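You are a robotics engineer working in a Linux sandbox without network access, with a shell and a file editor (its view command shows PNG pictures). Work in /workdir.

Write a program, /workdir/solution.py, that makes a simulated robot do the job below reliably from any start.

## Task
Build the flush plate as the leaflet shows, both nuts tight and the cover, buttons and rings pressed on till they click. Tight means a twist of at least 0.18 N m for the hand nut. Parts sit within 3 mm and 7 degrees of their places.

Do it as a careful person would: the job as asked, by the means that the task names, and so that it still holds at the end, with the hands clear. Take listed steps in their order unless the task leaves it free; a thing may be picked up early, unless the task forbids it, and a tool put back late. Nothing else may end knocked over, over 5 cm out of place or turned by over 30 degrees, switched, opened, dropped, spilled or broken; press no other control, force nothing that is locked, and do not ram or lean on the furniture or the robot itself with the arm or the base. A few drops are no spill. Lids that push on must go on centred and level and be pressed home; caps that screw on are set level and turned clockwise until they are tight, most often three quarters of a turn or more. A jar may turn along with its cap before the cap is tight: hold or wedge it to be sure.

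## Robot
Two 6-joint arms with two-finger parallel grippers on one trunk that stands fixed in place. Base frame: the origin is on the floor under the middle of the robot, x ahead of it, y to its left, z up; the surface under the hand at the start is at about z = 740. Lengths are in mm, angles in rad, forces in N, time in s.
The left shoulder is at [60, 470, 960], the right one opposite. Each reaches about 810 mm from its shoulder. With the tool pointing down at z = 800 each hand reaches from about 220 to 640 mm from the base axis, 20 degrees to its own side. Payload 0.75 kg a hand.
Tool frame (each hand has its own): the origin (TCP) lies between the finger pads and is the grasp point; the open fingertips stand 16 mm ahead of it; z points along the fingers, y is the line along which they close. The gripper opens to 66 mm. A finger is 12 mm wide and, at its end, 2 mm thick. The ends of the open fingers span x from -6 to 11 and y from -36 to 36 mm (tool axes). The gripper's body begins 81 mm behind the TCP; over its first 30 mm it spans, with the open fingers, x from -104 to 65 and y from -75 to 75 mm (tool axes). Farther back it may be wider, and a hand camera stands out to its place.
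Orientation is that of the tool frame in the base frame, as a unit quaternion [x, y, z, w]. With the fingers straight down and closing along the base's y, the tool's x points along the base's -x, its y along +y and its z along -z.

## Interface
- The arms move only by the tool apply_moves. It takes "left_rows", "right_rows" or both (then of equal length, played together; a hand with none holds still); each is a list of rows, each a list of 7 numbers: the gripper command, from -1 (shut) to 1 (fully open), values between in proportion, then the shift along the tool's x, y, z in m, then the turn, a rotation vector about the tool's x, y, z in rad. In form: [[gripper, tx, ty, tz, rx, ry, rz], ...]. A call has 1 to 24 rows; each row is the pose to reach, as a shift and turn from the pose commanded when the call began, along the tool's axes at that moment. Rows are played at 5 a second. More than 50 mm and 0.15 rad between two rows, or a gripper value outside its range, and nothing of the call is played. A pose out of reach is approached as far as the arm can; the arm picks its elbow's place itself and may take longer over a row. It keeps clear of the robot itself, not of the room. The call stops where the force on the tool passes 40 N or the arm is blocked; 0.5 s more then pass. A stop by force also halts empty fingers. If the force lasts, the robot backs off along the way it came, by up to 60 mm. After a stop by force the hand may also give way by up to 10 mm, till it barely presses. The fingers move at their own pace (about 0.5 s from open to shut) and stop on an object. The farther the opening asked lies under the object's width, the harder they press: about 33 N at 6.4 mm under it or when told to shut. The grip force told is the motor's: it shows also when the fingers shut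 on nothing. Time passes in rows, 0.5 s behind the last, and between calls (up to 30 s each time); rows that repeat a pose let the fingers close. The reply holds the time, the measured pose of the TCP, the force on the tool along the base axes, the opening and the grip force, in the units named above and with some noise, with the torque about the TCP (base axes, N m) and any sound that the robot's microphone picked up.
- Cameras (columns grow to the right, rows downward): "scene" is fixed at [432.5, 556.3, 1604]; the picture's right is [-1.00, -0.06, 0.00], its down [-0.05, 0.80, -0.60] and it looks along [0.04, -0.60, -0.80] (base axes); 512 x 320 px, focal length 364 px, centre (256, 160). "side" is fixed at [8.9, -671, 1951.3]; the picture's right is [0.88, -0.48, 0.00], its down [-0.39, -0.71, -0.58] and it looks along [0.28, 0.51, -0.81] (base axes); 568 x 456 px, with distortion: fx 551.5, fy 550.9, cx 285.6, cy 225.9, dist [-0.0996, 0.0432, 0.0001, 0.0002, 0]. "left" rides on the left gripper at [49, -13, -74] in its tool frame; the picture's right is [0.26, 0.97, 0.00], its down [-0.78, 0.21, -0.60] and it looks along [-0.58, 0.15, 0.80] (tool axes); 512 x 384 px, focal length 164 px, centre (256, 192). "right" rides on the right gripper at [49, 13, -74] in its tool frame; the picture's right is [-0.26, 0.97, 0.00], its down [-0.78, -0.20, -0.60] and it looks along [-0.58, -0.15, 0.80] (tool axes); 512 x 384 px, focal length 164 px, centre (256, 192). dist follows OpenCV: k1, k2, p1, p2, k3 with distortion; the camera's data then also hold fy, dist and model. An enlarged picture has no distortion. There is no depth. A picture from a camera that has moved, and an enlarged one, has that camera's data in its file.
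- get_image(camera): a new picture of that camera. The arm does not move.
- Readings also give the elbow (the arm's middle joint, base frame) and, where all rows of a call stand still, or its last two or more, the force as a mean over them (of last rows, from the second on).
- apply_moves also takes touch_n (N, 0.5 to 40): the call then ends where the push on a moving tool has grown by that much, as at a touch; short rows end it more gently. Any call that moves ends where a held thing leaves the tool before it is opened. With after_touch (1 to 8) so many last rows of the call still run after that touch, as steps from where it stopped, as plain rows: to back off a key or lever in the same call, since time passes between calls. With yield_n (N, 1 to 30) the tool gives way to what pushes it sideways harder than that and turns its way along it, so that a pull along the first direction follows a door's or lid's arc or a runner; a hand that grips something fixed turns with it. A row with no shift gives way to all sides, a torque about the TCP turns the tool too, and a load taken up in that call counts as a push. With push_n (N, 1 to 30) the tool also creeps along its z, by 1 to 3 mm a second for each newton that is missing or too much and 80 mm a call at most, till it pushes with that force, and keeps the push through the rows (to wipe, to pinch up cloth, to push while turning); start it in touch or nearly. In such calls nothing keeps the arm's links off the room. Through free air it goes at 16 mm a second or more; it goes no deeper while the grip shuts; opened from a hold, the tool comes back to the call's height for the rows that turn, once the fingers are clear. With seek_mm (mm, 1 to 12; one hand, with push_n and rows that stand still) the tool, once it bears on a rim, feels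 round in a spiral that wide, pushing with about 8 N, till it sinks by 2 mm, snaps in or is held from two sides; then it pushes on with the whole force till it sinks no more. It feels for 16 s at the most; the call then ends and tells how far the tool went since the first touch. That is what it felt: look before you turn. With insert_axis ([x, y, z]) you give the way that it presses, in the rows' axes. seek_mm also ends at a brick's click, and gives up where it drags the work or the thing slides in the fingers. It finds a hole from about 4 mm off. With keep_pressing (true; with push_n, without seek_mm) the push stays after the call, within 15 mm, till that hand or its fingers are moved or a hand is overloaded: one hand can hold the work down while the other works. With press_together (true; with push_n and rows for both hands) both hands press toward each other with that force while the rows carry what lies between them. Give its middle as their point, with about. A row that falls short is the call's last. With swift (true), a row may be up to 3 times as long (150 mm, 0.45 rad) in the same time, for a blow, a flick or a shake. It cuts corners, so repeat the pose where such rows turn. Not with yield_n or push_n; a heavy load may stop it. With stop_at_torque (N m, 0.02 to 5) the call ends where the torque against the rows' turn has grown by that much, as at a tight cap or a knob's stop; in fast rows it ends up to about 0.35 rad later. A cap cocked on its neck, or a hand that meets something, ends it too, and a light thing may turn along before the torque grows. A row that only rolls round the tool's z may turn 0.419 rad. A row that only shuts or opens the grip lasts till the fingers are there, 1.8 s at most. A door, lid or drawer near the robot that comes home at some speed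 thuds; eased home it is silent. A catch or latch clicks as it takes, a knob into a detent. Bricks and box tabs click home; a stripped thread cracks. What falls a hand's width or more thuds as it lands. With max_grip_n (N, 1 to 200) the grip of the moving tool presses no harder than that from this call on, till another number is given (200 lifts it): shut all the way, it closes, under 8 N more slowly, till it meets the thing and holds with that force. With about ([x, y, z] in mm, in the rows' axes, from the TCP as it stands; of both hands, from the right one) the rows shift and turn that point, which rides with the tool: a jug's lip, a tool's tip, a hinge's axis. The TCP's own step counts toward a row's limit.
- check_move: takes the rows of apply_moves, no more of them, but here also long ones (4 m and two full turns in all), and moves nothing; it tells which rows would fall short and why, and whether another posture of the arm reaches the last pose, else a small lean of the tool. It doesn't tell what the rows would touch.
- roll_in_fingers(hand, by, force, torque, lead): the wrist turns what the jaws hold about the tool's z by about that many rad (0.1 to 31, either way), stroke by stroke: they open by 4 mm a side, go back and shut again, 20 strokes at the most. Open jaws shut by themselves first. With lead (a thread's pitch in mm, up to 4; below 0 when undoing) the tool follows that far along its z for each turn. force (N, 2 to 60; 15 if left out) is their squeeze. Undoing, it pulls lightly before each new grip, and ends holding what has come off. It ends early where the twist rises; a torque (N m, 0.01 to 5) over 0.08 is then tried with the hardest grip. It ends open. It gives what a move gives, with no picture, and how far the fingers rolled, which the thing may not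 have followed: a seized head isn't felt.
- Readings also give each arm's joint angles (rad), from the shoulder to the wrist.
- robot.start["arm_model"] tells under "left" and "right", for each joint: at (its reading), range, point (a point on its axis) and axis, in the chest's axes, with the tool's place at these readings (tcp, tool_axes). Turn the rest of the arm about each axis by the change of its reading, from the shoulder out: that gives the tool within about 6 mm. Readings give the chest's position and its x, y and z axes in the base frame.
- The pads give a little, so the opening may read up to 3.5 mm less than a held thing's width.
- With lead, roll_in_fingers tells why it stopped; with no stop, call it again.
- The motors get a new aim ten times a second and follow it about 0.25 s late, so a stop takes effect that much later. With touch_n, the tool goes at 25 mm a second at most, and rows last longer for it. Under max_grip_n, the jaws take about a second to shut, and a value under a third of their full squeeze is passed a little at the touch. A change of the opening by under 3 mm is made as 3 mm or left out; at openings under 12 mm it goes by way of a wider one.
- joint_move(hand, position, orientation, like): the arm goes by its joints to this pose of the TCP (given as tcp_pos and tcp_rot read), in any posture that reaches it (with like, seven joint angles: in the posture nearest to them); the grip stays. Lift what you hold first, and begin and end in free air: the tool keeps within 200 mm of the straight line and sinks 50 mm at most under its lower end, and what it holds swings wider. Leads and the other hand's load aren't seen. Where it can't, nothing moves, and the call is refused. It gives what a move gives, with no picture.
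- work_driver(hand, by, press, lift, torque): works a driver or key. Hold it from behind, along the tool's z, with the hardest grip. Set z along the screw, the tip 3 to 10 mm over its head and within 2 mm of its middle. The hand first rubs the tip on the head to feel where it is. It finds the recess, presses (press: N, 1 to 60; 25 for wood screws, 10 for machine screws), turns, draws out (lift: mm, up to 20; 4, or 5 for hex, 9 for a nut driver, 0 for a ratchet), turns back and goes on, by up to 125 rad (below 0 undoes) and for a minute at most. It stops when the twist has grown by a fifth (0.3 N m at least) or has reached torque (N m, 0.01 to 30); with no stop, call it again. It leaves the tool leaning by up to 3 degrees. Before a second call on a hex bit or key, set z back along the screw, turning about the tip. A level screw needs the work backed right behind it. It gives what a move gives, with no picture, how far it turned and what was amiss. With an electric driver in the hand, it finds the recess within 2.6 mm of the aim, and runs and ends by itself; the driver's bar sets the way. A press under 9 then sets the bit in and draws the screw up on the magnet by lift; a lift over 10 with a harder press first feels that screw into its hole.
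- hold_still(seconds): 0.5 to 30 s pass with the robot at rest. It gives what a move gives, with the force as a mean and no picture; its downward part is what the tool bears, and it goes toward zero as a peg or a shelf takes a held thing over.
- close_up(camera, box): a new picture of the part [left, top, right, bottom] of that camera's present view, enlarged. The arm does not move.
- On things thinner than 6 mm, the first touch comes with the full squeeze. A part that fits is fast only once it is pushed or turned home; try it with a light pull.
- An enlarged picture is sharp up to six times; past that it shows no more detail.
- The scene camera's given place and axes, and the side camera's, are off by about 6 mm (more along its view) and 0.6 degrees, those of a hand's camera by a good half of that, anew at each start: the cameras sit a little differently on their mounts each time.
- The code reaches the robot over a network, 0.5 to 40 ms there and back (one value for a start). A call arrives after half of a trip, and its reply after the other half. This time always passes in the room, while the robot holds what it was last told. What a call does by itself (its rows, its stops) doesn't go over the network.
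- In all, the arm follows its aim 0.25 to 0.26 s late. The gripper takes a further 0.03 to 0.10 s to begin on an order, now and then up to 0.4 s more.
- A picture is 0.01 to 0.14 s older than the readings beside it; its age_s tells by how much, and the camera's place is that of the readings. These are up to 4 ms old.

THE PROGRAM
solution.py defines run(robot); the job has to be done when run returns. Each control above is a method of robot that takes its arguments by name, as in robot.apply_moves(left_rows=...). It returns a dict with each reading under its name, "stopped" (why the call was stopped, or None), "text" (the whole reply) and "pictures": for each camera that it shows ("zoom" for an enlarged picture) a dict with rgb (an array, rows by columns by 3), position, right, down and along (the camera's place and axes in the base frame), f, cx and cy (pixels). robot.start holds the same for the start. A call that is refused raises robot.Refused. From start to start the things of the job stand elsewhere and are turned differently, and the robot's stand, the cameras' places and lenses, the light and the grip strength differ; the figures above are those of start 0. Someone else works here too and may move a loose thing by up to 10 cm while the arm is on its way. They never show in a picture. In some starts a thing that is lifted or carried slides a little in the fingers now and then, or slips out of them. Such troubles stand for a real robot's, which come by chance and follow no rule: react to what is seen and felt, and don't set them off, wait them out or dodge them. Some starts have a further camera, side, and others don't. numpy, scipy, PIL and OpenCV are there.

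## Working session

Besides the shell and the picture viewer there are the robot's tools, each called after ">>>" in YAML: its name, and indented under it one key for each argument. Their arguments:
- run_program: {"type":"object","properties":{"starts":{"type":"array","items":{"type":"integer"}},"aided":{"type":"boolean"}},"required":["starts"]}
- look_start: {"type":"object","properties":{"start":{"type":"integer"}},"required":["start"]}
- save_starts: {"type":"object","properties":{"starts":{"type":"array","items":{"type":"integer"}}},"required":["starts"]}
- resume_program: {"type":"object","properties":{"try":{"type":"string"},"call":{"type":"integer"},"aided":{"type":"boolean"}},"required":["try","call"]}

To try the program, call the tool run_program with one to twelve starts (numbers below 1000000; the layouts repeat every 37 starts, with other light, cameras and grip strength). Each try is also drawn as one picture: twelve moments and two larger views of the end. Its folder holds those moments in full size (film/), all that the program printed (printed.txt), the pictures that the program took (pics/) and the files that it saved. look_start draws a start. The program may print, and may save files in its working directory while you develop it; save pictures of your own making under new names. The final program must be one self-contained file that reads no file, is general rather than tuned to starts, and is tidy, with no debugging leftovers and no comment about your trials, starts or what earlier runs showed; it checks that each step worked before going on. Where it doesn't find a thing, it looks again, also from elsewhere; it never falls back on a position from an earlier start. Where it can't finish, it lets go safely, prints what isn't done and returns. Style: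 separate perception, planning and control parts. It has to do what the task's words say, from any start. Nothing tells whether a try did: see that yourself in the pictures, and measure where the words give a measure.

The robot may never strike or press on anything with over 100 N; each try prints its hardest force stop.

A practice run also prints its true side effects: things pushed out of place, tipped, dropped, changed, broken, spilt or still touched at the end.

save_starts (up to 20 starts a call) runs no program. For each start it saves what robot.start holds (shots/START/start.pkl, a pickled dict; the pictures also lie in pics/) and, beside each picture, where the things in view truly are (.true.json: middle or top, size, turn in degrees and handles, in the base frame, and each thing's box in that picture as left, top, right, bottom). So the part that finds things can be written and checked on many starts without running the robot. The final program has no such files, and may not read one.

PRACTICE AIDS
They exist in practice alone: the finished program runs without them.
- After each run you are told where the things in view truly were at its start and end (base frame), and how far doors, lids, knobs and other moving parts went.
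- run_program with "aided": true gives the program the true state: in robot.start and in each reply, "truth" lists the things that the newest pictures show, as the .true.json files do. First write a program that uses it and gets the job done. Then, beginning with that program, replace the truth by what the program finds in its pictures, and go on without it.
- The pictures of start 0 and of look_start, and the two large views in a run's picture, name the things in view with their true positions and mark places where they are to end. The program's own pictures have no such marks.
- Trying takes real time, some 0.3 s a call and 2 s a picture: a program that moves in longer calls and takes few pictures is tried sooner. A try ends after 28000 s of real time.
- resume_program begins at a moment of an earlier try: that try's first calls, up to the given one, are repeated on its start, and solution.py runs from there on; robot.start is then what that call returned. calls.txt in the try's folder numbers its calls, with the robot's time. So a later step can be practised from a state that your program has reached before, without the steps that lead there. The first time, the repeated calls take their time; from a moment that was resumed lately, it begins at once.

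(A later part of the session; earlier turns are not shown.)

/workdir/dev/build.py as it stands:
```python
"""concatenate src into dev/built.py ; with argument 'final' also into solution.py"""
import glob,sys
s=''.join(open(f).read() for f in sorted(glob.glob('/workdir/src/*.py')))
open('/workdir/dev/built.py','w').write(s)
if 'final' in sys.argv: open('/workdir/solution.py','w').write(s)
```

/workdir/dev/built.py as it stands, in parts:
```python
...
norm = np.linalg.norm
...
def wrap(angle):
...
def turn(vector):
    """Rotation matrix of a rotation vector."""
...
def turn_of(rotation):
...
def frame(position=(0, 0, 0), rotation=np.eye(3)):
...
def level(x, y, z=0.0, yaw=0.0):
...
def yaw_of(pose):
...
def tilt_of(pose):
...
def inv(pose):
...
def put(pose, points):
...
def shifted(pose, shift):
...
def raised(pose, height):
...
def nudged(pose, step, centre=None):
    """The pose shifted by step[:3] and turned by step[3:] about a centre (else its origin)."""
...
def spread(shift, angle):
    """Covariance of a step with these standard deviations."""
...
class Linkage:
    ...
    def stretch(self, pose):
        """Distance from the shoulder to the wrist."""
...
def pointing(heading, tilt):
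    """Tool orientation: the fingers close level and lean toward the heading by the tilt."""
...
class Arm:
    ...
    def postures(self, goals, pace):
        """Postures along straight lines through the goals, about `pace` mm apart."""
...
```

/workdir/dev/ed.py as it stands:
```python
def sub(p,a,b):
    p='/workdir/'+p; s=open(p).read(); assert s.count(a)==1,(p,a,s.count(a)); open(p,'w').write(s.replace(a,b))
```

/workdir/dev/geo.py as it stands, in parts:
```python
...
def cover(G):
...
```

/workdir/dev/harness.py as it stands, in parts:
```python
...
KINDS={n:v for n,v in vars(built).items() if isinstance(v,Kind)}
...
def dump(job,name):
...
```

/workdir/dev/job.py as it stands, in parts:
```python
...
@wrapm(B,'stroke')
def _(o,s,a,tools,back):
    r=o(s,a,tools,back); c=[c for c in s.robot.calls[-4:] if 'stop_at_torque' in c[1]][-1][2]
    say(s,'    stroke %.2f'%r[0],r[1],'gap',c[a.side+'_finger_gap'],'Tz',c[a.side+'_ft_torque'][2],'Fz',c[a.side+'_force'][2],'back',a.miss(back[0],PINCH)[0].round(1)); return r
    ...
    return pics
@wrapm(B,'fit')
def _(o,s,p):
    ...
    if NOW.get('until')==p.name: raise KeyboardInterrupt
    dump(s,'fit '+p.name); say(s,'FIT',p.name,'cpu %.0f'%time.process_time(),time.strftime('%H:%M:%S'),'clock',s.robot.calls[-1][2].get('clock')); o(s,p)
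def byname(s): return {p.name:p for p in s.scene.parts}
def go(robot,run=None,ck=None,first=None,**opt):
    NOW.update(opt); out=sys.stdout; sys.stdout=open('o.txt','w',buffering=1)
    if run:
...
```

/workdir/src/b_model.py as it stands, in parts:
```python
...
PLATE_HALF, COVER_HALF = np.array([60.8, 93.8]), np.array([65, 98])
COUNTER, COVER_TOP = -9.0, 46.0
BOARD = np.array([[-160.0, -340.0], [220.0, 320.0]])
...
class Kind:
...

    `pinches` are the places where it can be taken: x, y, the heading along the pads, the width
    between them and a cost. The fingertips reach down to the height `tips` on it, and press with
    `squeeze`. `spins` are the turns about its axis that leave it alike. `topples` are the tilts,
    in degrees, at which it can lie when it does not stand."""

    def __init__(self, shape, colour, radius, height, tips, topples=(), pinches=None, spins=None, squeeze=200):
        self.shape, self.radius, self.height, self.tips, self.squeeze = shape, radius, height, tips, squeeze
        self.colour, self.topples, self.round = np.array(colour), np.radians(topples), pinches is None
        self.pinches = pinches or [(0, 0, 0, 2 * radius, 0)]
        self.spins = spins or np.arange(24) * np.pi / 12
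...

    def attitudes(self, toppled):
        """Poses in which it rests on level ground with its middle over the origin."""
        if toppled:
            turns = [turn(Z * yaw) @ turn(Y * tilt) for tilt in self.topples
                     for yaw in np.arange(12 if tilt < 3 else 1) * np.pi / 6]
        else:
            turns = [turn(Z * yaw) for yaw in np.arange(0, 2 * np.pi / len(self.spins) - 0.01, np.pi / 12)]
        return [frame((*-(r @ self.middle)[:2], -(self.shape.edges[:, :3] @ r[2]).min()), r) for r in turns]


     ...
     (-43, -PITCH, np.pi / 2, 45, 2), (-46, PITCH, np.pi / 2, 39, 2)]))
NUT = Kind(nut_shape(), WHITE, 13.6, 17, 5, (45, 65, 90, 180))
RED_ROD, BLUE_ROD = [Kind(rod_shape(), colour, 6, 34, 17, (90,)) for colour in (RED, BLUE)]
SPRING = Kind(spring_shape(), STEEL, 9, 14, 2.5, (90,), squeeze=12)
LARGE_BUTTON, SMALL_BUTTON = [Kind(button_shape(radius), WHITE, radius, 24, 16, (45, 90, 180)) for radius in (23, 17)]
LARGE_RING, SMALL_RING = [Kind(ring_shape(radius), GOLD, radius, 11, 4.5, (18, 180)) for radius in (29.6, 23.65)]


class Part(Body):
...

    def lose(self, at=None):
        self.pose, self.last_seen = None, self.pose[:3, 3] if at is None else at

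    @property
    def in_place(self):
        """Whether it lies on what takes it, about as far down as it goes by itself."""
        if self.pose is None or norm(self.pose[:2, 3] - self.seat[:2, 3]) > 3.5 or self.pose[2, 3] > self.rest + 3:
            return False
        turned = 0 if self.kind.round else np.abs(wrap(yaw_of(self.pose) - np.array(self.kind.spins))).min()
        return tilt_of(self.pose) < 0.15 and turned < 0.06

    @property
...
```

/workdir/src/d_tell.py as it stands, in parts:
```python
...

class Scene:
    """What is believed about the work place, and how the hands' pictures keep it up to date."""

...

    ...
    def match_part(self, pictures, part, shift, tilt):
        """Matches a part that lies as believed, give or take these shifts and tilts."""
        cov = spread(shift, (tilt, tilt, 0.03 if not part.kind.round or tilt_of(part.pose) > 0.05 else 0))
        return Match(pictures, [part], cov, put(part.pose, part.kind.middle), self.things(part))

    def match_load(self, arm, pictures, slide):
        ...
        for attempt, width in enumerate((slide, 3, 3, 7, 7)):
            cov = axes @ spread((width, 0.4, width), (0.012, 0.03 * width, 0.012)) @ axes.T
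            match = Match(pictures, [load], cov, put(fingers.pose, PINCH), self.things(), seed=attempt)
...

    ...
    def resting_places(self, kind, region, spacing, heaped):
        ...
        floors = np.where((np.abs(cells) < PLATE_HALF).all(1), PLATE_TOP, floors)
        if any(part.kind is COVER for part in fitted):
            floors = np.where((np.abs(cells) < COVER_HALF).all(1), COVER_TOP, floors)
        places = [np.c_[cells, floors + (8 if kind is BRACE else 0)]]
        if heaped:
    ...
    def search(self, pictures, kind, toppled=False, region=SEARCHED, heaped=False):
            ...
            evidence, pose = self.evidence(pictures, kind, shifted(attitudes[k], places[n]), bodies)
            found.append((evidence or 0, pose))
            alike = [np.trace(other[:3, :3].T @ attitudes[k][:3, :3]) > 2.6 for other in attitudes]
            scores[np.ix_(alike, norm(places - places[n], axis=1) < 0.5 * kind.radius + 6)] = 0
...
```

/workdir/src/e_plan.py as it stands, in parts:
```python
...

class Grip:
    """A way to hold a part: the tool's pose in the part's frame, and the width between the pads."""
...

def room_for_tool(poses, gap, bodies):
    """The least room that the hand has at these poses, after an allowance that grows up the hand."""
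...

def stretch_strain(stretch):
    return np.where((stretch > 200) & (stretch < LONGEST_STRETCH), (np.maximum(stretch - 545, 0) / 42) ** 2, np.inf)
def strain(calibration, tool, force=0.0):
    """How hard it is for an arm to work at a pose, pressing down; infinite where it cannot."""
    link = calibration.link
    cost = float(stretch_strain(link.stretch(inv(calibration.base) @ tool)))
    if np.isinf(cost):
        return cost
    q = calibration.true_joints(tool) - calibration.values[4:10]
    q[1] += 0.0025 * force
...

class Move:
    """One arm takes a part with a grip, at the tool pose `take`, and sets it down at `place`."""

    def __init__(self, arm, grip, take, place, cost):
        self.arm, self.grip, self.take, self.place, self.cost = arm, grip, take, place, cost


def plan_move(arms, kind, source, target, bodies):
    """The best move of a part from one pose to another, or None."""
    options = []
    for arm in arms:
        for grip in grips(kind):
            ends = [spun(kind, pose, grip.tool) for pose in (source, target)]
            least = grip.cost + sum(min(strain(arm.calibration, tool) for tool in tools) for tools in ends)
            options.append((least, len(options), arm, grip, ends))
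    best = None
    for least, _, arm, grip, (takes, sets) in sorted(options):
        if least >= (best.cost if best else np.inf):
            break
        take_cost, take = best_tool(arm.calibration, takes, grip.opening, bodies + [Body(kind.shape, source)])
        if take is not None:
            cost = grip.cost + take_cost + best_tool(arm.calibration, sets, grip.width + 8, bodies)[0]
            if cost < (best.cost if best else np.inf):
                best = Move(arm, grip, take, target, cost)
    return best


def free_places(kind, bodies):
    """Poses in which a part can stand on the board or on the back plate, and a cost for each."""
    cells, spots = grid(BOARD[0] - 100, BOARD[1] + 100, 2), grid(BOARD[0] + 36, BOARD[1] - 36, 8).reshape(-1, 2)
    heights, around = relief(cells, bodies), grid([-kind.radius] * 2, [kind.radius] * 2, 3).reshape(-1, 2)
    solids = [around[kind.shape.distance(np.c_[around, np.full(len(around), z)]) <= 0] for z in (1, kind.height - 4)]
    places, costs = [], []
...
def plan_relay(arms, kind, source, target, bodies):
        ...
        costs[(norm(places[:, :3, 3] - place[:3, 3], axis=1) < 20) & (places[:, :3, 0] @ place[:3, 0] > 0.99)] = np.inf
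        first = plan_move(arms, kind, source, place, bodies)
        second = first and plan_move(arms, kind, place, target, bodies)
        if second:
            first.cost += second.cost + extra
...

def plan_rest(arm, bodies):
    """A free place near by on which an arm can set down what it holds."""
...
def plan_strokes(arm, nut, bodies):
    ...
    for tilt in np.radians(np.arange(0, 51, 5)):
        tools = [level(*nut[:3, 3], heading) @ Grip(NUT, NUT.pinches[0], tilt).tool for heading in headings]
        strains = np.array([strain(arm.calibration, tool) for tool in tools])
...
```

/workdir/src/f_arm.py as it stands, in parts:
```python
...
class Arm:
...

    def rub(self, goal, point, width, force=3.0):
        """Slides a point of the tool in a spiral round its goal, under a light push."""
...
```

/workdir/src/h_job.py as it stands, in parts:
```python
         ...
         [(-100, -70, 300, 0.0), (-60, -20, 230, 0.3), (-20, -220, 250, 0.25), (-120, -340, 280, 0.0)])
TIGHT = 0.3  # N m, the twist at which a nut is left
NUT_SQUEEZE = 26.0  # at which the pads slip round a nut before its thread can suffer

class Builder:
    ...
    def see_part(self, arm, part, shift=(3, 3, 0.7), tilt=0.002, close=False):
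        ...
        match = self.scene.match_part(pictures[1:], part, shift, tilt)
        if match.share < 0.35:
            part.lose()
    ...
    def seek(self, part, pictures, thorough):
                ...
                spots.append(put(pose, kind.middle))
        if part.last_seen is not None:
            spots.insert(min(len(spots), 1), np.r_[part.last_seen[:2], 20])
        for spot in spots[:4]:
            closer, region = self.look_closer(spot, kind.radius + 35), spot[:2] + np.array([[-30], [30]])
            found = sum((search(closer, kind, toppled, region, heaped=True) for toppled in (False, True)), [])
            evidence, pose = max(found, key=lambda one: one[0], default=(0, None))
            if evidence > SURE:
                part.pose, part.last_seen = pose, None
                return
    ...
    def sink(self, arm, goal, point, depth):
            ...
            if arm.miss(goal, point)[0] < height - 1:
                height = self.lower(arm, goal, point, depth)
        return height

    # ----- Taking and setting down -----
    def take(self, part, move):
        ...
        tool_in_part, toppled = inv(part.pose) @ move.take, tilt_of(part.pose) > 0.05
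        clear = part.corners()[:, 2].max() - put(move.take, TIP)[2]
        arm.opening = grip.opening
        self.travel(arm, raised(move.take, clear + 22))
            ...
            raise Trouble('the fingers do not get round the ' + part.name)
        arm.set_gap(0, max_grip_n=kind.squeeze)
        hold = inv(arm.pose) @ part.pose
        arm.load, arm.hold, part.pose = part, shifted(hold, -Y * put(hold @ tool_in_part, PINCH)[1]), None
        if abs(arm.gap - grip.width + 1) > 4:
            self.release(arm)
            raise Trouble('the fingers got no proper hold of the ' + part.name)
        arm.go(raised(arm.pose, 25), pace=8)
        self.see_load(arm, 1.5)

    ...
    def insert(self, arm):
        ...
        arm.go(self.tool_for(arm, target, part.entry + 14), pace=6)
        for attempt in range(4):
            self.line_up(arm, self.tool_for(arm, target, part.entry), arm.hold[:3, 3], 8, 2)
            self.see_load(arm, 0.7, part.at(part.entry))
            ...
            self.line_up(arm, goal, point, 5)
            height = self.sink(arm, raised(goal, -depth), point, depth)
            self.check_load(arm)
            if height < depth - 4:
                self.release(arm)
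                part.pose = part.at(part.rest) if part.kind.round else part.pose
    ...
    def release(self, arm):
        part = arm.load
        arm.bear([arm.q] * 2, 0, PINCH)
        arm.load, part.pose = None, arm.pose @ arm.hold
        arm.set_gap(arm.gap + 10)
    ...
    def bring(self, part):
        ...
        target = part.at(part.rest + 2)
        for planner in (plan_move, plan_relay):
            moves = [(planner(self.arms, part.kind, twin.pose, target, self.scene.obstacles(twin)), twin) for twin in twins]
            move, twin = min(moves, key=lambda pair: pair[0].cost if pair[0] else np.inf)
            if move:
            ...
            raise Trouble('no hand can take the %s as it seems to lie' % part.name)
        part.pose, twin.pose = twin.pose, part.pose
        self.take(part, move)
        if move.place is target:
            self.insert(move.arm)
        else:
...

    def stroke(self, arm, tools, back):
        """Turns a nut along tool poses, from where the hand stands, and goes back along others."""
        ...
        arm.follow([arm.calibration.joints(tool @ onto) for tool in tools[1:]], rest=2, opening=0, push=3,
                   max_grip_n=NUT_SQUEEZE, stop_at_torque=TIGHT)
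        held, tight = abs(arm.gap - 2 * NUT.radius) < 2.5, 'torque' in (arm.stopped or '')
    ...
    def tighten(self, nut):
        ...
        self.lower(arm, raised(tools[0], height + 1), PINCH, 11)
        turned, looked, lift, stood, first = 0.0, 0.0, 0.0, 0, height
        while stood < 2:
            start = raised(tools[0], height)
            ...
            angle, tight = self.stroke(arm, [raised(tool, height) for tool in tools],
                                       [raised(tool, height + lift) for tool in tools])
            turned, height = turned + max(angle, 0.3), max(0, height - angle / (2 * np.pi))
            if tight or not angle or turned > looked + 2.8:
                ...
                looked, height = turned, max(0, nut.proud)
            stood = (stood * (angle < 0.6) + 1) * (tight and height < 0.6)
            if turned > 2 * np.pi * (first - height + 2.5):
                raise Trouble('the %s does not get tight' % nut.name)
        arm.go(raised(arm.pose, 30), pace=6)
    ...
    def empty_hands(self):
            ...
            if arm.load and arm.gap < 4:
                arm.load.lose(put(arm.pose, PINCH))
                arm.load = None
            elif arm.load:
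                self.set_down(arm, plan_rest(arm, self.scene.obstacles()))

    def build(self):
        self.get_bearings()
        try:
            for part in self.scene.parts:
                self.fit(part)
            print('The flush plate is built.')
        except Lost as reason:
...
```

```bash
cd /workdir/dev && cp -r ../src /tmp/src_ctx6 && cat > /tmp/e1.py <<'E'
import sys; sys.path.insert(0,'/workdir/dev')
from ed import sub
M='src/b_model.py'
sub(M,'''    between them and a cost. The fingertips reach down to the height `tips` on it, and press with
    `squeeze`. `spins` are the turns about its axis that leave it alike. `topples` are the tilts,
    in degrees, at which it can lie when it does not stand."""

    def __init__(self, shape, colour, radius, height, tips, topples=(), pinches=None, spins=None, squeeze=200):
        self.shape, self.radius, self.height, self.tips, self.squeeze = shape, radius, height, tips, squeeze
        self.colour, self.topples, self.round = np.array(colour), np.radians(topples), pinches is None
''','''    between them and a cost. The fingertips reach down to the height `tips` on it. `spins` are the
    turns about its axis that leave it alike. `topples` are the tilts, in degrees, at which it can
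    lie when it does not stand; then it is taken at the height `waist` along its axis."""

    def __init__(self, shape, colour, radius, height, tips, waist=None, topples=(), pinches=None, spins=None,
                 reversible=False):
        self.shape, self.radius, self.height, self.tips, self.waist = shape, radius, height, tips, waist
        self.colour, self.topples, self.reversible = np.array(colour), np.radians(topples), reversible
        self.round = pinches is None
''')
sub(M,'''    def attitudes(self, toppled):
        """Poses in which it rests on level ground with its middle over the origin."""
        if toppled:
            turns = [turn(Z * yaw) @ turn(Y * tilt) for tilt in self.topples
                     for yaw in np.arange(12 if tilt < 3 else 1) * np.pi / 6]
        else:
            turns = [turn(Z * yaw) for yaw in np.arange(0, 2 * np.pi / len(self.spins) - 0.01, np.pi / 12)]
        return [frame((*-(r @ self.middle)[:2], -(self.shape.edges[:, :3] @ r[2]).min()), r) for r in turns]
''','''    def grounded(self, yaw, tilt):
        """Its pose when it touches level ground, with its middle over the origin."""
        rotation = turn(Z * yaw) @ turn(Y * tilt)
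        return frame((*-(rotation @ self.middle)[:2], -(self.shape.edges[:, :3] @ rotation[2]).min()), rotation)

    def attitudes(self, toppled):
        """The poses in which it can rest on level ground."""
        if toppled:
            return [self.grounded(k * np.pi / 6, tilt) for tilt in self.topples for k in range(12 if tilt < 3 else 1)]
        return [self.grounded(yaw, 0) for yaw in np.arange(0, 2 * np.pi / len(self.spins) - 0.01, np.pi / 12)]

    def readings(self, pose):
        """The poses that a part can be taken to have: one that lies may have either end for its top."""
        flipped = pose @ frame(Z * self.height, turn(Y * np.pi))
        return [one for one in ([pose, flipped] if self.reversible else [pose]) if one is pose or tilt_of(one) < 2]
''')
sub(M,'''NUT = Kind(nut_shape(), WHITE, 13.6, 17, 5, (45, 65, 90, 180))
RED_ROD, BLUE_ROD = [Kind(rod_shape(), colour, 6, 34, 17, (90,)) for colour in (RED, BLUE)]
SPRING = Kind(spring_shape(), STEEL, 9, 14, 2.5, (90,), squeeze=12)
LARGE_BUTTON, SMALL_BUTTON = [Kind(button_shape(radius), WHITE, radius, 24, 16, (45, 90, 180)) for radius in (23, 17)]
LARGE_RING, SMALL_RING = [Kind(ring_shape(radius), GOLD, radius, 11, 4.5, (18, 180)) for radius in (29.6, 23.65)]
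''','''NUT = Kind(nut_shape(), WHITE, 13.6, 17, 5, 11.5, (45, 65, 90, 180))
RED_ROD, BLUE_ROD = [Kind(rod_shape(), colour, 6, 34, 17, 23, (90,), reversible=True) for colour in (RED, BLUE)]
SPRING = Kind(spring_shape(), STEEL, 9, 14, 2.5, 7, (90,), reversible=True)
LARGE_BUTTON, SMALL_BUTTON = [Kind(button_shape(radius), WHITE, radius, 24, 16, 17, (45, 90, 180)) for radius in (23, 17)]
LARGE_RING, SMALL_RING = [Kind(ring_shape(radius), GOLD, radius, 11, 4.5, 8, (18, 180)) for radius in (29.6, 23.65)]
''')
sub(M,'''    def lose(self, at=None):
        self.pose, self.last_seen = None, self.pose[:3, 3] if at is None else at
''','''    def lose(self):
        self.pose, self.seated, self.last_seen = None, False, self.pose
''')
sub(M,'''        if self.pose is None or norm(self.pose[:2, 3] - self.seat[:2, 3]) > 3.5 or self.pose[2, 3] > self.rest + 3:
            return False
        turned = 0 if self.kind.round else np.abs(wrap(yaw_of(self.pose) - np.array(self.kind.spins))).min()
        return tilt_of(self.pose) < 0.15 and turned < 0.06
''','''        return self.pose is not None and self.lines_up(self.pose, self.rest + 3, 0.15)

    def lines_up(self, pose, height, tilt):
        """Whether a pose is in line with its place, and within this height and tilt."""
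        turned = 0 if self.kind.round else np.abs(wrap(yaw_of(pose) - np.array(self.kind.spins))).min()
        return (norm(pose[:2, 3] - self.seat[:2, 3]) < 3 and self.seat[2, 3] - 3 < pose[2, 3] < height
                and tilt_of(pose) < tilt and turned < 0.06)
''')

T='src/d_tell.py'
sub(T,'''        cov = spread(shift, (tilt, tilt, 0.03 if not part.kind.round or tilt_of(part.pose) > 0.05 else 0))
''','''        tilt *= tilt_trust(part.kind)
        cov = spread(shift, (tilt, tilt, 0.05 if tilt_of(part.pose) > 0.05 else 0 if part.kind.round else 0.03))
''')
sub(T,'''(0.012, 0.03 * width, 0.012)''','''(0.012, 0.03 * width * tilt_trust(arm.load.kind), 0.012)''')
sub(T,'''class Scene:
''','''def tilt_trust(kind):
    """How far a part's outline is to be believed about its tilt: a spring's coils slant by themselves."""
    return 0.05 if kind is SPRING else 1.0


class Scene:
''')
sub(T,'''        if any(part.kind is COVER for part in fitted):
            floors = np.where((np.abs(cells) < COVER_HALF).all(1), COVER_TOP, floors)
''','''        for cover in (part for part in self.lying if part.kind is COVER):
            on_it = (np.abs(put(inv(cover.pose), cells @ np.eye(2, 3))[:, :2]) < COVER_HALF).all(1)
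            floors = np.where(on_it, cover.pose[2, 3] + COVER.height, floors)
''')
sub(M,'COUNTER, COVER_TOP = -9.0, 46.0','COUNTER = -9.0')
sub(T,'''            found.append((evidence or 0, pose))
''','''            found.append((evidence or 0 if (clearance(put(pose, kind.core), bodies) < -1).mean() < 0.3 else 0, pose))
''')

P='src/e_plan.py'
s=open('/workdir/'+P).read()
a,b=s.index('class Grip:'),s.index('def room_for_tool')
s=s[:a]+'''def pinching(spot, heading, tilt):
    """The tool's pose with the pads over a spot, and the fingertips' lowest edge at its height."""
    rotation = pointing(heading, tilt)
    return frame(spot + Z * (6 * np.cos(tilt) + 5 * abs(np.sin(tilt))) - rotation @ PINCH, rotation)


class Grip:
    """A way to hold a part: the tool's pose in the part's frame, and the width between the pads."""

    def __init__(self, tool, tilt, width, cost):
        self.tool, self.tilt, self.width, self.cost = tool, tilt, width, cost + 2.5 * tilt ** 2
        self.opening = min(width + 14, 66)


def grips(kind, pose):
    """The ways to take a part that has this pose."""
    found = [Grip(pinching((x, y, kind.tips), heading, tilt), tilt, width, cost)
             for x, y, heading, width, cost in kind.pinches for tilt in np.radians(np.arange(-10, 51, 5))]
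    if kind.round and tilt_of(pose) > 0.05:
        waist, along = put(pose, Z * kind.waist), np.arctan2(pose[1, 2], pose[0, 2])
        found += [Grip(inv(pose) @ pinching(waist - Z * depth, heading, tilt), tilt, 2 * kind.radius, 8 / depth)
                  for depth in (7, 4.5, 2) for heading in (along, along + np.pi) for tilt in np.radians(np.arange(-40, 56, 5))]
    return found


'''+s[b:]
a,b=s.index('class Move:'),s.index('def free_places')
s=s[:a]+'''class Move:
    """One arm takes a part from `source` with a grip, at the tool pose `take`, and sets it down at `place`."""

    def __init__(self, arm, grip, source, take, place, cost):
        self.arm, self.grip, self.source, self.take, self.place, self.cost = arm, grip, source, take, place, cost


def plan_move(arms, kind, source, targets, bodies):
    """The best move of a part from one pose to any of some others, or None."""
    options = []
    for arm in arms:
        for grip in grips(kind, source):
            ends = [[tool for pose in poses for tool in spun(kind, pose, grip.tool)] for poses in ([source], targets)]
            least = grip.cost + sum(min(strain(arm.calibration, tool) for tool in tools) for tools in ends)
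            options.append((least, len(options), arm, grip, ends))
    best = None
    for least, _, arm, grip, (takes, sets) in sorted(options):
        if least >= (best.cost if best else np.inf):
            break
        take_cost, take = best_tool(arm.calibration, takes, grip.opening, bodies + [Body(kind.shape, source)])
        if take is not None:
            set_cost, tool = best_tool(arm.calibration, sets, grip.width + 8, bodies)
            if grip.cost + take_cost + set_cost < (best.cost if best else np.inf):
                best = Move(arm, grip, source, take, tool @ inv(grip.tool), grip.cost + take_cost + set_cost)
    return best


def plan_direct(arms, kind, source, target, bodies):
    return plan_move(arms, kind, source, [target], bodies)


'''+s[b:]
s=s.replace('''def plan_rest(arm, bodies):''','''def plan_righting(arms, kind, source, target, bodies):
    """A move that leaves a toppled part on a roomy place, as near to standing as can be, or None."""
    places, crowding = free_places(kind, bodies)
    spots = []
    for place in places[np.argsort(crowding + norm(places[:, :2, 3] - (-110, 0), axis=1) / 600)]:
        if len(spots) < 4 and all(norm(place[:3, 3] - spot[:3, 3]) > 80 for spot in spots):
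            spots.append(place)
    for tilt in np.radians((15, 45, 70, 80, 90, 100)):
        if tilt < tilt_of(source) + 0.2:
            targets = [raised(spot, 2) @ kind.grounded(k * np.pi / 6, tilt) for spot in spots for k in range(12)]
            if move := plan_move(arms, kind, source, targets, bodies):
                return move
    return None


def plan_rest(arm, bodies):''')
open('/workdir/'+P,'w').write(s)
sub(P,'''    link = calibration.link
    cost = float(stretch_strain(link.stretch(inv(calibration.base) @ tool)))
    if np.isinf(cost):
        return cost
''','''    link = calibration.link
    cost = float(stretch_strain(link.stretch(inv(calibration.base) @ tool))) if points_down(tool) else np.inf
    if np.isinf(cost):
        return cost
''')
sub(P,'''def stretch_strain(stretch):''','''def points_down(tool):
    return tool[2, 2] < -0.45


def stretch_strain(stretch):''')
sub(P,'''            for grip in grips(kind):
                cost =''','''            for grip in (grip for grip in grips(kind, end) if points_down(grip.tool)):
                cost =''')
sub(P,'''        first = plan_move(arms, kind, source, place, bodies)
        second = first and plan_move(arms, kind, place, target, bodies)
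''','''        first = plan_direct(arms, kind, source, place, bodies)
        second = first and plan_direct(arms, kind, place, target, bodies)
''')
sub(P,'''[level(*nut[:3, 3], heading) @ Grip(NUT, NUT.pinches[0], tilt).tool for heading in headings]''','''[pinching(put(nut, Z * NUT.tips), heading, tilt) for heading in headings]''')

J='src/h_job.py'
sub(J,'''        if match.share < 0.35:''','''        if match.share < 0.42:''')
sub(J,'''            spots.insert(min(len(spots), 1), np.r_[part.last_seen[:2], 20])
''','''            spots.insert(min(len(spots), 1), np.r_[part.last_seen[:2, 3], 20])
''')
sub(J,'''            evidence, pose = max(found, key=lambda one: one[0], default=(0, None))
''','''            found += [self.scene.evidence(closer, kind, pose, self.scene.things())
                      for pose in (part.last_seen, part.at(part.rest)) if pose is not None]
            evidence, pose = max(found, key=lambda one: one[0] or 0)
''')
sub(J,'''            if evidence > SURE:
                part.pose, part.last_seen''','''            if (evidence or 0) > SURE:
                part.pose, part.last_seen''')
sub(J,'''        clear = part.corners()[:, 2].max() - put(move.take, TIP)[2]
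''','''        clear = part.corners()[:, 2].max() - put(move.take, tool_points(grip.opening))[:, 2].min()
''')
sub(J,'''        arm.set_gap(0, max_grip_n=kind.squeeze)
        hold = inv(arm.pose) @ part.pose
        arm.load, arm.hold, part.pose = part, shifted(hold, -Y * put(hold @ tool_in_part, PINCH)[1]), None
''','''        arm.set_gap(0, max_grip_n=200)
        arm.load, arm.hold, part.pose = part, squeezed(kind, inv(arm.pose) @ part.pose, tool_in_part), None
''')
sub(J,'''        for attempt in range(4):
            self.line_up(arm, self.tool_for''','''        for attempt in range(5):
            self.line_up(arm, self.tool_for''')
sub(J,'''            height = self.sink(arm, raised(goal, -depth), point, depth)
            self.check_load(arm)
            if height < depth - 4:
''','''            self.sink(arm, raised(goal, -depth), point, depth)
            self.see_load(arm, 1.5)
            if part.lines_up(arm.pose @ arm.hold, target[2, 3] + 2.5 + attempt / 2, 0.05 + 0.02 * attempt):
''')
sub(J,'''                height = self.lower(arm, goal, point, depth)
        return height
''','''                height = self.lower(arm, goal, point, depth)
        arm.ease()
''')
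sub(J,'''        self.release(arm)
        part.pose = level(*part.pose[:2, 3], place[2, 3], yaw_of(part.pose))
        self.see_part(arm, part)
''','''        arm.ease()
        self.release(arm)
        if tilt_of(place) > 0.05:
            part.lose()
        else:
            part.pose = level(*part.pose[:2, 3], place[2, 3], yaw_of(part.pose))
            self.see_part(arm, part)
''')
sub(J,'''        arm.bear([arm.q] * 2, 0, PINCH)
        arm.load, part.pose''','''        arm.load, part.pose''')
sub(J,'''        for planner in (plan_move, plan_relay):
            moves = [(planner(self.arms, part.kind, twin.pose, target, self.scene.obstacles(twin)), twin) for twin in twins]
''','''        for planner in (plan_direct, plan_relay, plan_righting):
            moves = [(planner(self.arms, part.kind, source, target, self.scene.obstacles(twin)), twin)
                     for twin in twins for source in part.kind.readings(twin.pose)]
''')
sub(J,'''        part.pose, twin.pose = twin.pose, part.pose
        self.take(part, move)
        if move.place is target:
''','''        twin.pose, part.pose = part.pose, move.source
        self.take(part, move)
        if planner is plan_direct:
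''')
s=open('/workdir/'+J).read()
s=s.replace('def stroke(self, arm, tools, back):','def stroke(self, arm, tools, back, twist):').replace('stop_at_torque=TIGHT)','stop_at_torque=twist)')
open('/workdir/'+J,'w').write(s)
sub(J,'''        turned, looked, lift, stood, first = 0.0, 0.0, 0.0, 0, height
''','''        turned, looked, idle, lift, stood, first = 0.0, 0.0, 0.0, 0.0, 0, height
''')
sub(J,'''                                       [raised(tool, height + lift) for tool in tools])
''','''                                       [raised(tool, height + lift) for tool in tools], TWISTS[idle > 10])
''')
sub(J,'''            stood = (stood * (angle < 0.6) + 1) * (tight and height < 0.6)
            if turned > 2 * np.pi * (first - height + 2.5):
''','''            stood, idle = (stood + 1) * (tight and height < 1), (idle + angle) * (height < 1)
            if turned > 2 * np.pi * (first - height + 4):
''')
sub(J,'''TIGHT = 0.3  # N m, the twist at which a nut is left
''','''TWISTS = {False: 0.3, True: 0.22}  # N m at which a nut is left: as a rule, and where the pads slip before that
''')
sub(J,'''                arm.load.lose(put(arm.pose, PINCH))
                arm.load = None
''','''                arm.load.last_seen, arm.load = arm.pose @ arm.hold, None
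''')
sub(J,'''    def build(self):
        self.get_bearings()
        try:
            for part in self.scene.parts:
                self.fit(part)
            print''','''    def inspect(self, parts):
        """Looks over fitted parts from three sides, and loses those that do not show in their places."""
        pictures = self.look_closer(Z * 25, 65)
        for part in parts:
            evidence = self.scene.evidence(pictures, part.kind, part.pose, self.scene.things(part))[0]
            if evidence is not None and evidence < DOUBTFUL:
                part.lose()

    def fit_all(self, parts):
        for part in parts:
            if not part.seated:
                self.fit(part)

    def build(self):
        self.get_bearings()
        inner = self.scene.parts[:[part.kind for part in self.scene.parts].index(COVER)]
        try:
            self.fit_all(inner)
            self.inspect(inner)
            self.fit_all(self.scene.parts)
            print''')
sub(P,'''def room_for_tool(poses''','''def squeezed(kind, hold, tool_in_part):
    """A part's pose in the tool's frame once the pads have centred it, and squared it if it is round."""
    spot = put(hold @ tool_in_part, PINCH)
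    askew = turn_of((hold @ tool_in_part)[:3, :3]) * (1, 0, 1) * kind.round
    return nudged(hold, -np.r_[Y * spot[1], askew], spot)


def room_for_tool(poses''')
sub('src/f_arm.py','''    def rub(self''','''    def ease(self):
        """Takes off any push, and stays where it is."""
        self.bear([self.q] * 2, 0, PINCH)

    def rub(self''')
E
python /tmp/e1.py && python build.py && grep -n "left the tool\|HEARD\|LOSE" ../runs/035*/o.txt | tail -12; grep -B8 -A25 "left the tool" ../runs/035*/o.txt | cut -c1-200 | head -80
```

```text
282:   HEARD 'snap'
303:   HEARD 'snap'
324:   HEARD 'snap'
345:   HEARD 'snap'
355:   STOP stopped in row 10 (right hand): the held thing left the tool; the commanded pose is now the measured one F [0.4 0.2 0.7] T [-0.04 -0.04  0.  ]
356:Trying again: the right arm did not get through: stopped in row 10 (right hand): the held thing left the tool; the commanded pose is now the measured one.
357:   LOSE small trim ring
361:[714] CLOSER [-26.65 -75.74  51.73] 58.65
381:   HEARD 'snap'
     truth large trim ring [-2. 41. 47.] yaw -90.0 tilt 0 [41. 52.]
[651] FIT small trim ring cpu 72 02:51:22 clock None
[651] TAKE small trim ring right tilt 5 w 47.3 cost 0.5 from [-109.11 -152.97   -0.08] to [  0. -42.  44.]
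[656]   part small trim ring [ 0.5   0.61 -0.38  0.45  0.76 -0.  ] share 0.82 n 793 [-108.61 -152.36   -0.46]
     truth small trim ring [-110. -154.    5.] yaw 165.0 tilt 0 [ 0. 11.]
[658]     up 1 h 4.1 [-0.77  0.48  0.    3.55 -8.65 -3.85]
[660]     low 2 h 1.0 [  0.92   1.07   0.    10.88 -10.52  -2.02] Fz 4.3
[664]   held [-0.45 -0.24 -0.26 -3.91 -2.1   0.58] share 0.86 n 798 at [-103.5  -153.25   28.16] axis [-5.24 -6.71] gap 45.6
   STOP stopped in row 10 (right hand): the held thing left the tool; the commanded pose is now the measured one F [0.4 0.2 0.7] T [-0.04 -0.04  0.  ]
Trying again: the right arm did not get through: stopped in row 10 (right hand): the held thing left the tool; the commanded pose is now the measured one.
   LOSE small trim ring
[665] SURVEY 0
    search SMALL_RING  3.0s 0.73 [-27 -76  46] t1
    search SMALL_RING  2.2s 0.73 [-27 -76  46] t1
[714] CLOSER [-26.65 -75.74  51.73] 58.65
    search SMALL_RING  0.2s 0.59 [-27 -76  46] t1
    search SMALL_RING toppled 1.9s 0.59 [-27 -76  46] t1 | 0.59 [-27 -76  46] t1 | 0.59 [-27 -76  46] t1
[724] TAKE small trim ring right tilt 5 w 47.3 cost 0.5 from [-26.82 -75.75  45.79] to [  0. -42.  44.]
[727]   part small trim ring [ 0.22 -0.17 -0.49  2.4  -3.15 -0.  ] share 0.84 n 1051 [-26.59 -75.91  45.29]
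     truth small trim ring [-28. -76.  52.] yaw 166.0 tilt 0 [46. 57.]
[729]     up 1 h 2.6 [ 0.23  0.39  0.    6.77 -3.74 -0.06]
[732]     low 3 h -0.1 [-0.52 -0.23  0.    6.85 -3.02 -1.92] Fz 3.0
[736]   held [ -0.16  -0.22   0.24   5.74 -17.47  -0.44] share 0.92 n 1129 at [-26.96 -76.41  70.25] axis [ 2.97 -7.93] gap 45.6
[739]   held [ 0.    0.   -0.02  0.59 -1.28 -0.04] share 0.91 n 1110 at [ -2.32 -43.15  86.6 ] axis [-6.71 -5.32] gap 45.6
[741]     up 1 h 6.9 [ 0.51  0.36  0.   11.41 -9.47 -1.47]
      locate right [-0.03 -0.7  -0.06 -0.15 -1.27  0.36] share 0.78 n 838
[744]   held [ 0.02  0.01 -0.05 -1.5   2.5   0.1 ] share 0.92 n 1129 at [  0.54 -40.47  63.23] axis [3.11 2.45] gap 45.6
[748]     up 4 h 0.2 [ 0.5   0.62  0.    2.07 -7.45 -0.01]
[751]     low 3 h 0.1 [-0.1   0.18  0.    2.42 -9.22 -0.77] Fz 3.2
[756]   part small trim ring [ 0.41  0.15 -0.15 -0.11  7.1   0.  ] share 0.80 n 673 [  0.37 -41.85  41.85]
     truth small trim ring [ -1. -43.  48.] yaw 167.0 tilt 0 [42. 53.]
[756] PRESS small trim ring
      locate right [-0.56 -0.21 -0.04  2.6   0.04 -1.56] share 0.76 n 596
[761]     up 1 h 3.3 [ 0.4   0.56  0.    8.01 -6.94 -0.09]
   HEARD 'snap'
```

```bash
cd /workdir/dev && cat > /tmp/e2.py <<'E'
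import sys; sys.path.insert(0,'/workdir/dev')
from ed import sub
J='src/h_job.py'
sub(J,'''        spots = []
        if not found or''','''        spots = [] if part.last_seen is None else [np.r_[part.last_seen[:2, 3], 20]]
        if not found or''')
sub(J,'''        if part.last_seen is not None:
            spots.insert(min(len(spots), 1), np.r_[part.last_seen[:2, 3], 20])
''','')
D='dev/job.py'
sub(D,'''def _(o,s,a,tools,back):
    r=o(s,a,tools,back);''','''def _(o,s,a,tools,back,tw):
    r=o(s,a,tools,back,tw);''')
sub(D,'''@wrapm(B,'fit')''','''@wrapm(Scene,'evidence')
def _(o,s,pics,kind,pose,bodies):
    r=o(s,pics,kind,pose,bodies)
    if NOW.get('insp'): print('    evidence',[n for n,v in KINDS.items() if v is kind][0],pose[:3,3],'%.2f'%(r[0] or -1),r[1][:3,3])
    return r
@wrapm(B,'inspect')
def _(o,s,parts):
    dump(s,'inspect'); say(s,'INSPECT'); NOW['insp']=1; o(s,parts); NOW['insp']=0
@wrapm(Arm,'follow')
def _(o,s,postures,*r,**k):
    drops=NOW.get('drops',{})
    if s.load and drops.get(s.load.name) and len(postures)>8 and k.get('rest')==1:
        drops[s.load.name]-=1; rng=NOW['rng']; n=int(len(postures)*rng.uniform(.15,.85)); postures=list(postures)
        o(s,postures[:n]); print('   DROP',s.load.name,(s.pose@s.hold)[:3,3]); s.opening=min(66,s.gap+14); o(s,postures[n:n+2]); s.set_gap(0); s.stopped='dropped'
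        return False
    return o(s,postures,*r,**k)
@wrapm(B,'fit')''')
sub(D,"""'clock',s.robot.calls[-1][2].get('clock')); o(s,p)""","""'clock',s.robot.calls[-1][2].get('clock'))
    if not NOW.get('goon'): return o(s,p)
    try: o(s,p)
    except Lost as e: print('Not done (going on):',e)""")
sub(D,"""    NOW.update(opt);""","""    NOW.update(opt); NOW['rng']=np.random.default_rng(int(abs(robot.start['left_tcp_pos'][0]*10))+opt.get('seed',0));""")
E
python /tmp/e2.py && python build.py && cat > /tmp/t.py <<'E'
from job import *
import time
s=restore(None,'038_start7','fit_red_push')
P=byname(s)
for name in ('red push rod','spring on the red rod','large flush button','small trim ring'):
  p=P[name]; k=p.kind; old=p.pose
  for tilt in k.topples:
    for yaw in (0,1,2.2,4):
        p.pose=level(*old[:2,3])@k.grounded(yaw,tilt); t=time.process_time()
        if tilt>3 and yaw: continue
        for planner in (plan_direct,plan_relay,plan_righting):
            ms=[planner(s.arms,k,src,p.at(p.rest+2),s.scene.obstacles(p)) for src in k.readings(p.pose)]
            ms=[m for m in ms if m]
            if ms: break
        m=min(ms,key=lambda m:m.cost) if ms else None
        print(name,old[:2,3],'tilt',np.degrees(tilt),'yaw',yaw,planner.__name__,m and (m.arm.side,'cost %.1f'%m.cost,round(np.degrees(m.grip.tilt)),'set tool tilt %.0f'%np.degrees(np.pi-tilt_of(m.place@m.grip.tool)),m.place[:3,3],round(np.degrees(tilt_of(m.place)))),'%.0fs'%(time.process_time()-t),flush=True)
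  p.pose=old
E
PYTHONPATH=. timeout 560 python /tmp/t.py
```

```text
Traceback (most recent call last):
  File "/tmp/t.py", line 1, in <module>
    from job import *
  File "/workdir/dev/job.py", line 2, in <module>
    from harness import *
  File "/workdir/dev/harness.py", line 4, in <module>
    import built
  File "/workdir/dev/built.py", line 9, in <module>
    import cv2
ModuleNotFoundError: No module named 'cv2'
```

```bash
cd /workdir/dev && echo $PYTHONPATH; PYTHONPATH=$PYTHONPATH:. timeout 560 python /tmp/t.py
```

```text
red push rod [-140.9    48.17] tilt 90.0 yaw 0 plan_direct ('right', 'cost 3.7', -35, 'set tool tilt 55', array([ 0., 42., 10.]), 0) 1s
red push rod [-140.9    48.17] tilt 90.0 yaw 1 plan_direct ('left', 'cost 4.8', -35, 'set tool tilt 55', array([ 0., 42., 10.]), 0) 2s
red push rod [-140.9    48.17] tilt 90.0 yaw 2.2 plan_direct ('right', 'cost 6.1', 45, 'set tool tilt 45', array([ 0., 42., 10.]), 0) 2s
red push rod [-140.9    48.17] tilt 90.0 yaw 4 plan_direct ('left', 'cost 5.3', -35, 'set tool tilt 55', array([-0., 42., 10.]), 0) 2s
spring on the red rod [-149.7   230.29] tilt 90.0 yaw 0 plan_direct ('left', 'cost 3.4', 50, 'set tool tilt 50', array([ 0., 42., 20.]), 0) 1s
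spring on the red rod [-149.7   230.29] tilt 90.0 yaw 1 plan_direct ('left', 'cost 1.9', 35, 'set tool tilt 35', array([ 0., 42., 20.]), 0) 1s
spring on the red rod [-149.7   230.29] tilt 90.0 yaw 2.2 plan_righting ('left', 'cost 2.0', 15, 'set tool tilt 60', array([-113.81,    0.  ,    3.7 ]), 15) 69s
spring on the red rod [-149.7   230.29] tilt 90.0 yaw 4 plan_direct ('left', 'cost 1.9', 35, 'set tool tilt 35', array([ 0., 42., 20.]), 0) 1s
large flush button [-118.14 -102.88] tilt 45.0 yaw 0 plan_direct ('right', 'cost 1.2', 0, 'set tool tilt 45', array([-0., 42., 35.]), 0) 1s
large flush button [-118.14 -102.88] tilt 45.0 yaw 1 plan_direct ('right', 'cost 1.2', 0, 'set tool tilt 45', array([-0., 42., 35.]), 0) 1s
large flush button [-118.14 -102.88] tilt 45.0 yaw 2.2 plan_direct ('right', 'cost 1.4', 0, 'set tool tilt 45', array([-0., 42., 35.]), 0) 1s
large flush button [-118.14 -102.88] tilt 45.0 yaw 4 plan_direct ('right', 'cost 1.7', -10, 'set tool tilt 55', array([-0., 42., 35.]), 0) 1s
large flush button [-118.14 -102.88] tilt 90.0 yaw 0 plan_direct ('right', 'cost 4.1', -30, 'set tool tilt 60', array([ 0., 42., 35.]), 0) 0s
large flush button [-118.14 -102.88] tilt 90.0 yaw 1 plan_righting ('right', 'cost 2.2', -15, 'set tool tilt 60', array([-106.69,  -78.45,    4.59]), 15) 10s
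large flush button [-118.14 -102.88] tilt 90.0 yaw 2.2 plan_direct ('right', 'cost 1.5', 40, 'set tool tilt 40', array([ 0., 42., 35.]), 0) 0s
large flush button [-118.14 -102.88] tilt 90.0 yaw 4 plan_direct ('right', 'cost 3.1', 35, 'set tool tilt 55', array([-0., 42., 35.]), 0) 0s
large flush button [-118.14 -102.88] tilt 180.0 yaw 0 plan_righting ('left', 'cost 4.7', 50, 'set tool tilt 62', array([-113.77,   74.36,   19.89]), 70) 18s
small trim ring [-100.24 -296.16] tilt 18.0 yaw 0 plan_direct ('right', 'cost 0.6', 25, 'set tool tilt 25', array([ -0., -42.,  44.]), 0) 1s
small trim ring [-100.24 -296.16] tilt 18.0 yaw 1 plan_direct ('right', 'cost 0.6', 25, 'set tool tilt 25', array([ -0., -42.,  44.]), 0) 1s
small trim ring [-100.24 -296.16] tilt 18.0 yaw 2.2 plan_direct ('right', 'cost 0.8', 25, 'set tool tilt 25', array([ -0., -42.,  44.]), 0) 1s
small trim ring [-100.24 -296.16] tilt 18.0 yaw 4 plan_direct ('right', 'cost 1.2', 25, 'set tool tilt 25', array([ -0., -42.,  44.]), 0) 1s
small trim ring [-100.24 -296.16] tilt 180.0 yaw 0 plan_righting None 50s
```

```bash
cd /workdir/dev && cat > /tmp/t.py <<'E'
from job import *
s=restore(None,'038_start7','fit_red_push')
P=byname(s); p=P['small trim ring']; k=p.kind; old=p.pose
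src=level(*old[:2,3])@k.grounded(0,np.pi); B_=s.scene.obstacles(p)
print(src)
for a in s.arms:
  for g in grips(k,src)[13:]:
    T=spun(k,src,g.tool); st=min(strain(a.calibration,t) for t in T)
    c,t=best_tool(a.calibration,T,g.opening,B_+[Body(k.shape,src)])
    if g.cost-2.5*g.tilt**2>3 and a.side=='right': print(a.side,round(np.degrees(g.tilt)),'%.1f %.1f'%(st,c),max(room_for_tool([t],g.opening,B_) for t in T),max(room_for_tool([t],g.opening,[Body(k.shape,src)]) for t in T))
E
PYTHONPATH=$PYTHONPATH:. timeout 560 python /tmp/t.py | head -30
```

```text
[[  -1.      0.      0.   -100.24]
 [   0.      1.      0.   -296.16]
 [  -0.      0.     -1.     11.  ]
 [   0.      0.      0.      1.  ]]
right -40 0.0 inf -0.029562244285390227 5.39273211901384
right -35 0.0 inf -0.029562244285390227 5.399726539192735
right -30 0.0 inf -0.029562244285390227 5.421663342795832
right -25 0.0 inf -0.02956224428538845 5.43472279072329
right -20 0.0 inf -0.029562244285390227 5.421390813235108
right -15 0.0 inf -0.02956224428539378 5.417578966840354
right -10 0.0 inf -0.029562244285386674 5.423406620840128
right -5 0.0 inf -0.02956224428539378 5.438691298254698
right 0 0.0 inf -0.02956224428539378 5.462954896494724
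right 5 0.0 inf -0.029562244285386674 5.438691298254698
right 10 0.0 inf -0.029562244285390227 5.423406620840128
right 15 0.0 inf -0.029562244285390227 5.417578966840354
right 20 0.1 inf -0.029562244285390227 5.421390813235108
right 25 0.3 inf -0.029562244285390227 5.43472279072329
right 30 0.5 inf -0.029562244285386674 5.421663342795832
right 35 0.6 inf -0.029562244285390227 5.399726539192735
right 40 0.7 inf -0.029562244285390227 5.392732119013847
right 45 0.7 inf -0.029562244285390227 5.400902832910739
right 50 0.8 inf -0.029562244285390227 5.4239784839985825
right 55 0.8 inf -0.029562244285386674 5.461225356882221
right -40 0.0 inf -0.029562244285390227 5.39273211901384
right -35 0.0 inf -0.029562244285392003 5.399726539192739
right -30 0.0 inf -0.02956224428538845 5.421663342795832
right -25 0.0 inf -0.029562244285384898 5.43472279072329
right -20 0.0 inf -0.029562244285384898 5.421390813235108
right -15 0.0 inf -0.029562244285386674 5.417578966840354
```

```bash
cd /workdir/dev && python - <<'E'
from ed import sub
sub('src/b_model.py','11, 4.5, 8, (18, 180)','11, 4.5, 7, (18, 180)')
E
python build.py; cat > /tmp/t.py <<'E'
from job import *
s=restore(None,'038_start7','fit_red_push')
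P=byname(s)
for n in ('small trim ring','large trim ring','small flush button'):
  p=P[n]; k=p.kind; old=p.pose; t=time.process_time()
  src=level(*old[:2,3])@k.grounded(0,np.pi); B_=s.scene.obstacles(p)
  m=plan_righting(s.arms,k,src,None,B_)
  print(m and (m.arm.side,'cost %.1f'%m.cost,round(np.degrees(m.grip.tilt)),'set tool tilt %.0f'%np.degrees(np.pi-tilt_of(m.place@m.grip.tool)),m.place[:3,3],round(np.degrees(tilt_of(m.place)))),'%.0fs'%(time.process_time()-t),flush=True)
E
PYTHONPATH=$PYTHONPATH:. timeout 560 python /tmp/t.py | head -30; cat ../solution.py
```

```text
('right', 'cost 7.1', -40, 'set tool tilt 61', array([-114.71, -275.31,   24.32]), 80) 24s
('left', 'cost 7.5', 50, 'set tool tilt 62', array([-116.48,   85.42,   27.9 ]), 70) 16s
('right', 'cost 6.3', 50, 'set tool tilt 60', array([-59.28,  48.  ,  22.25]), 70) 17s
import sys; sys.path.insert(0,'/workdir/dev')
from job import *
def run(robot): go(robot)
```

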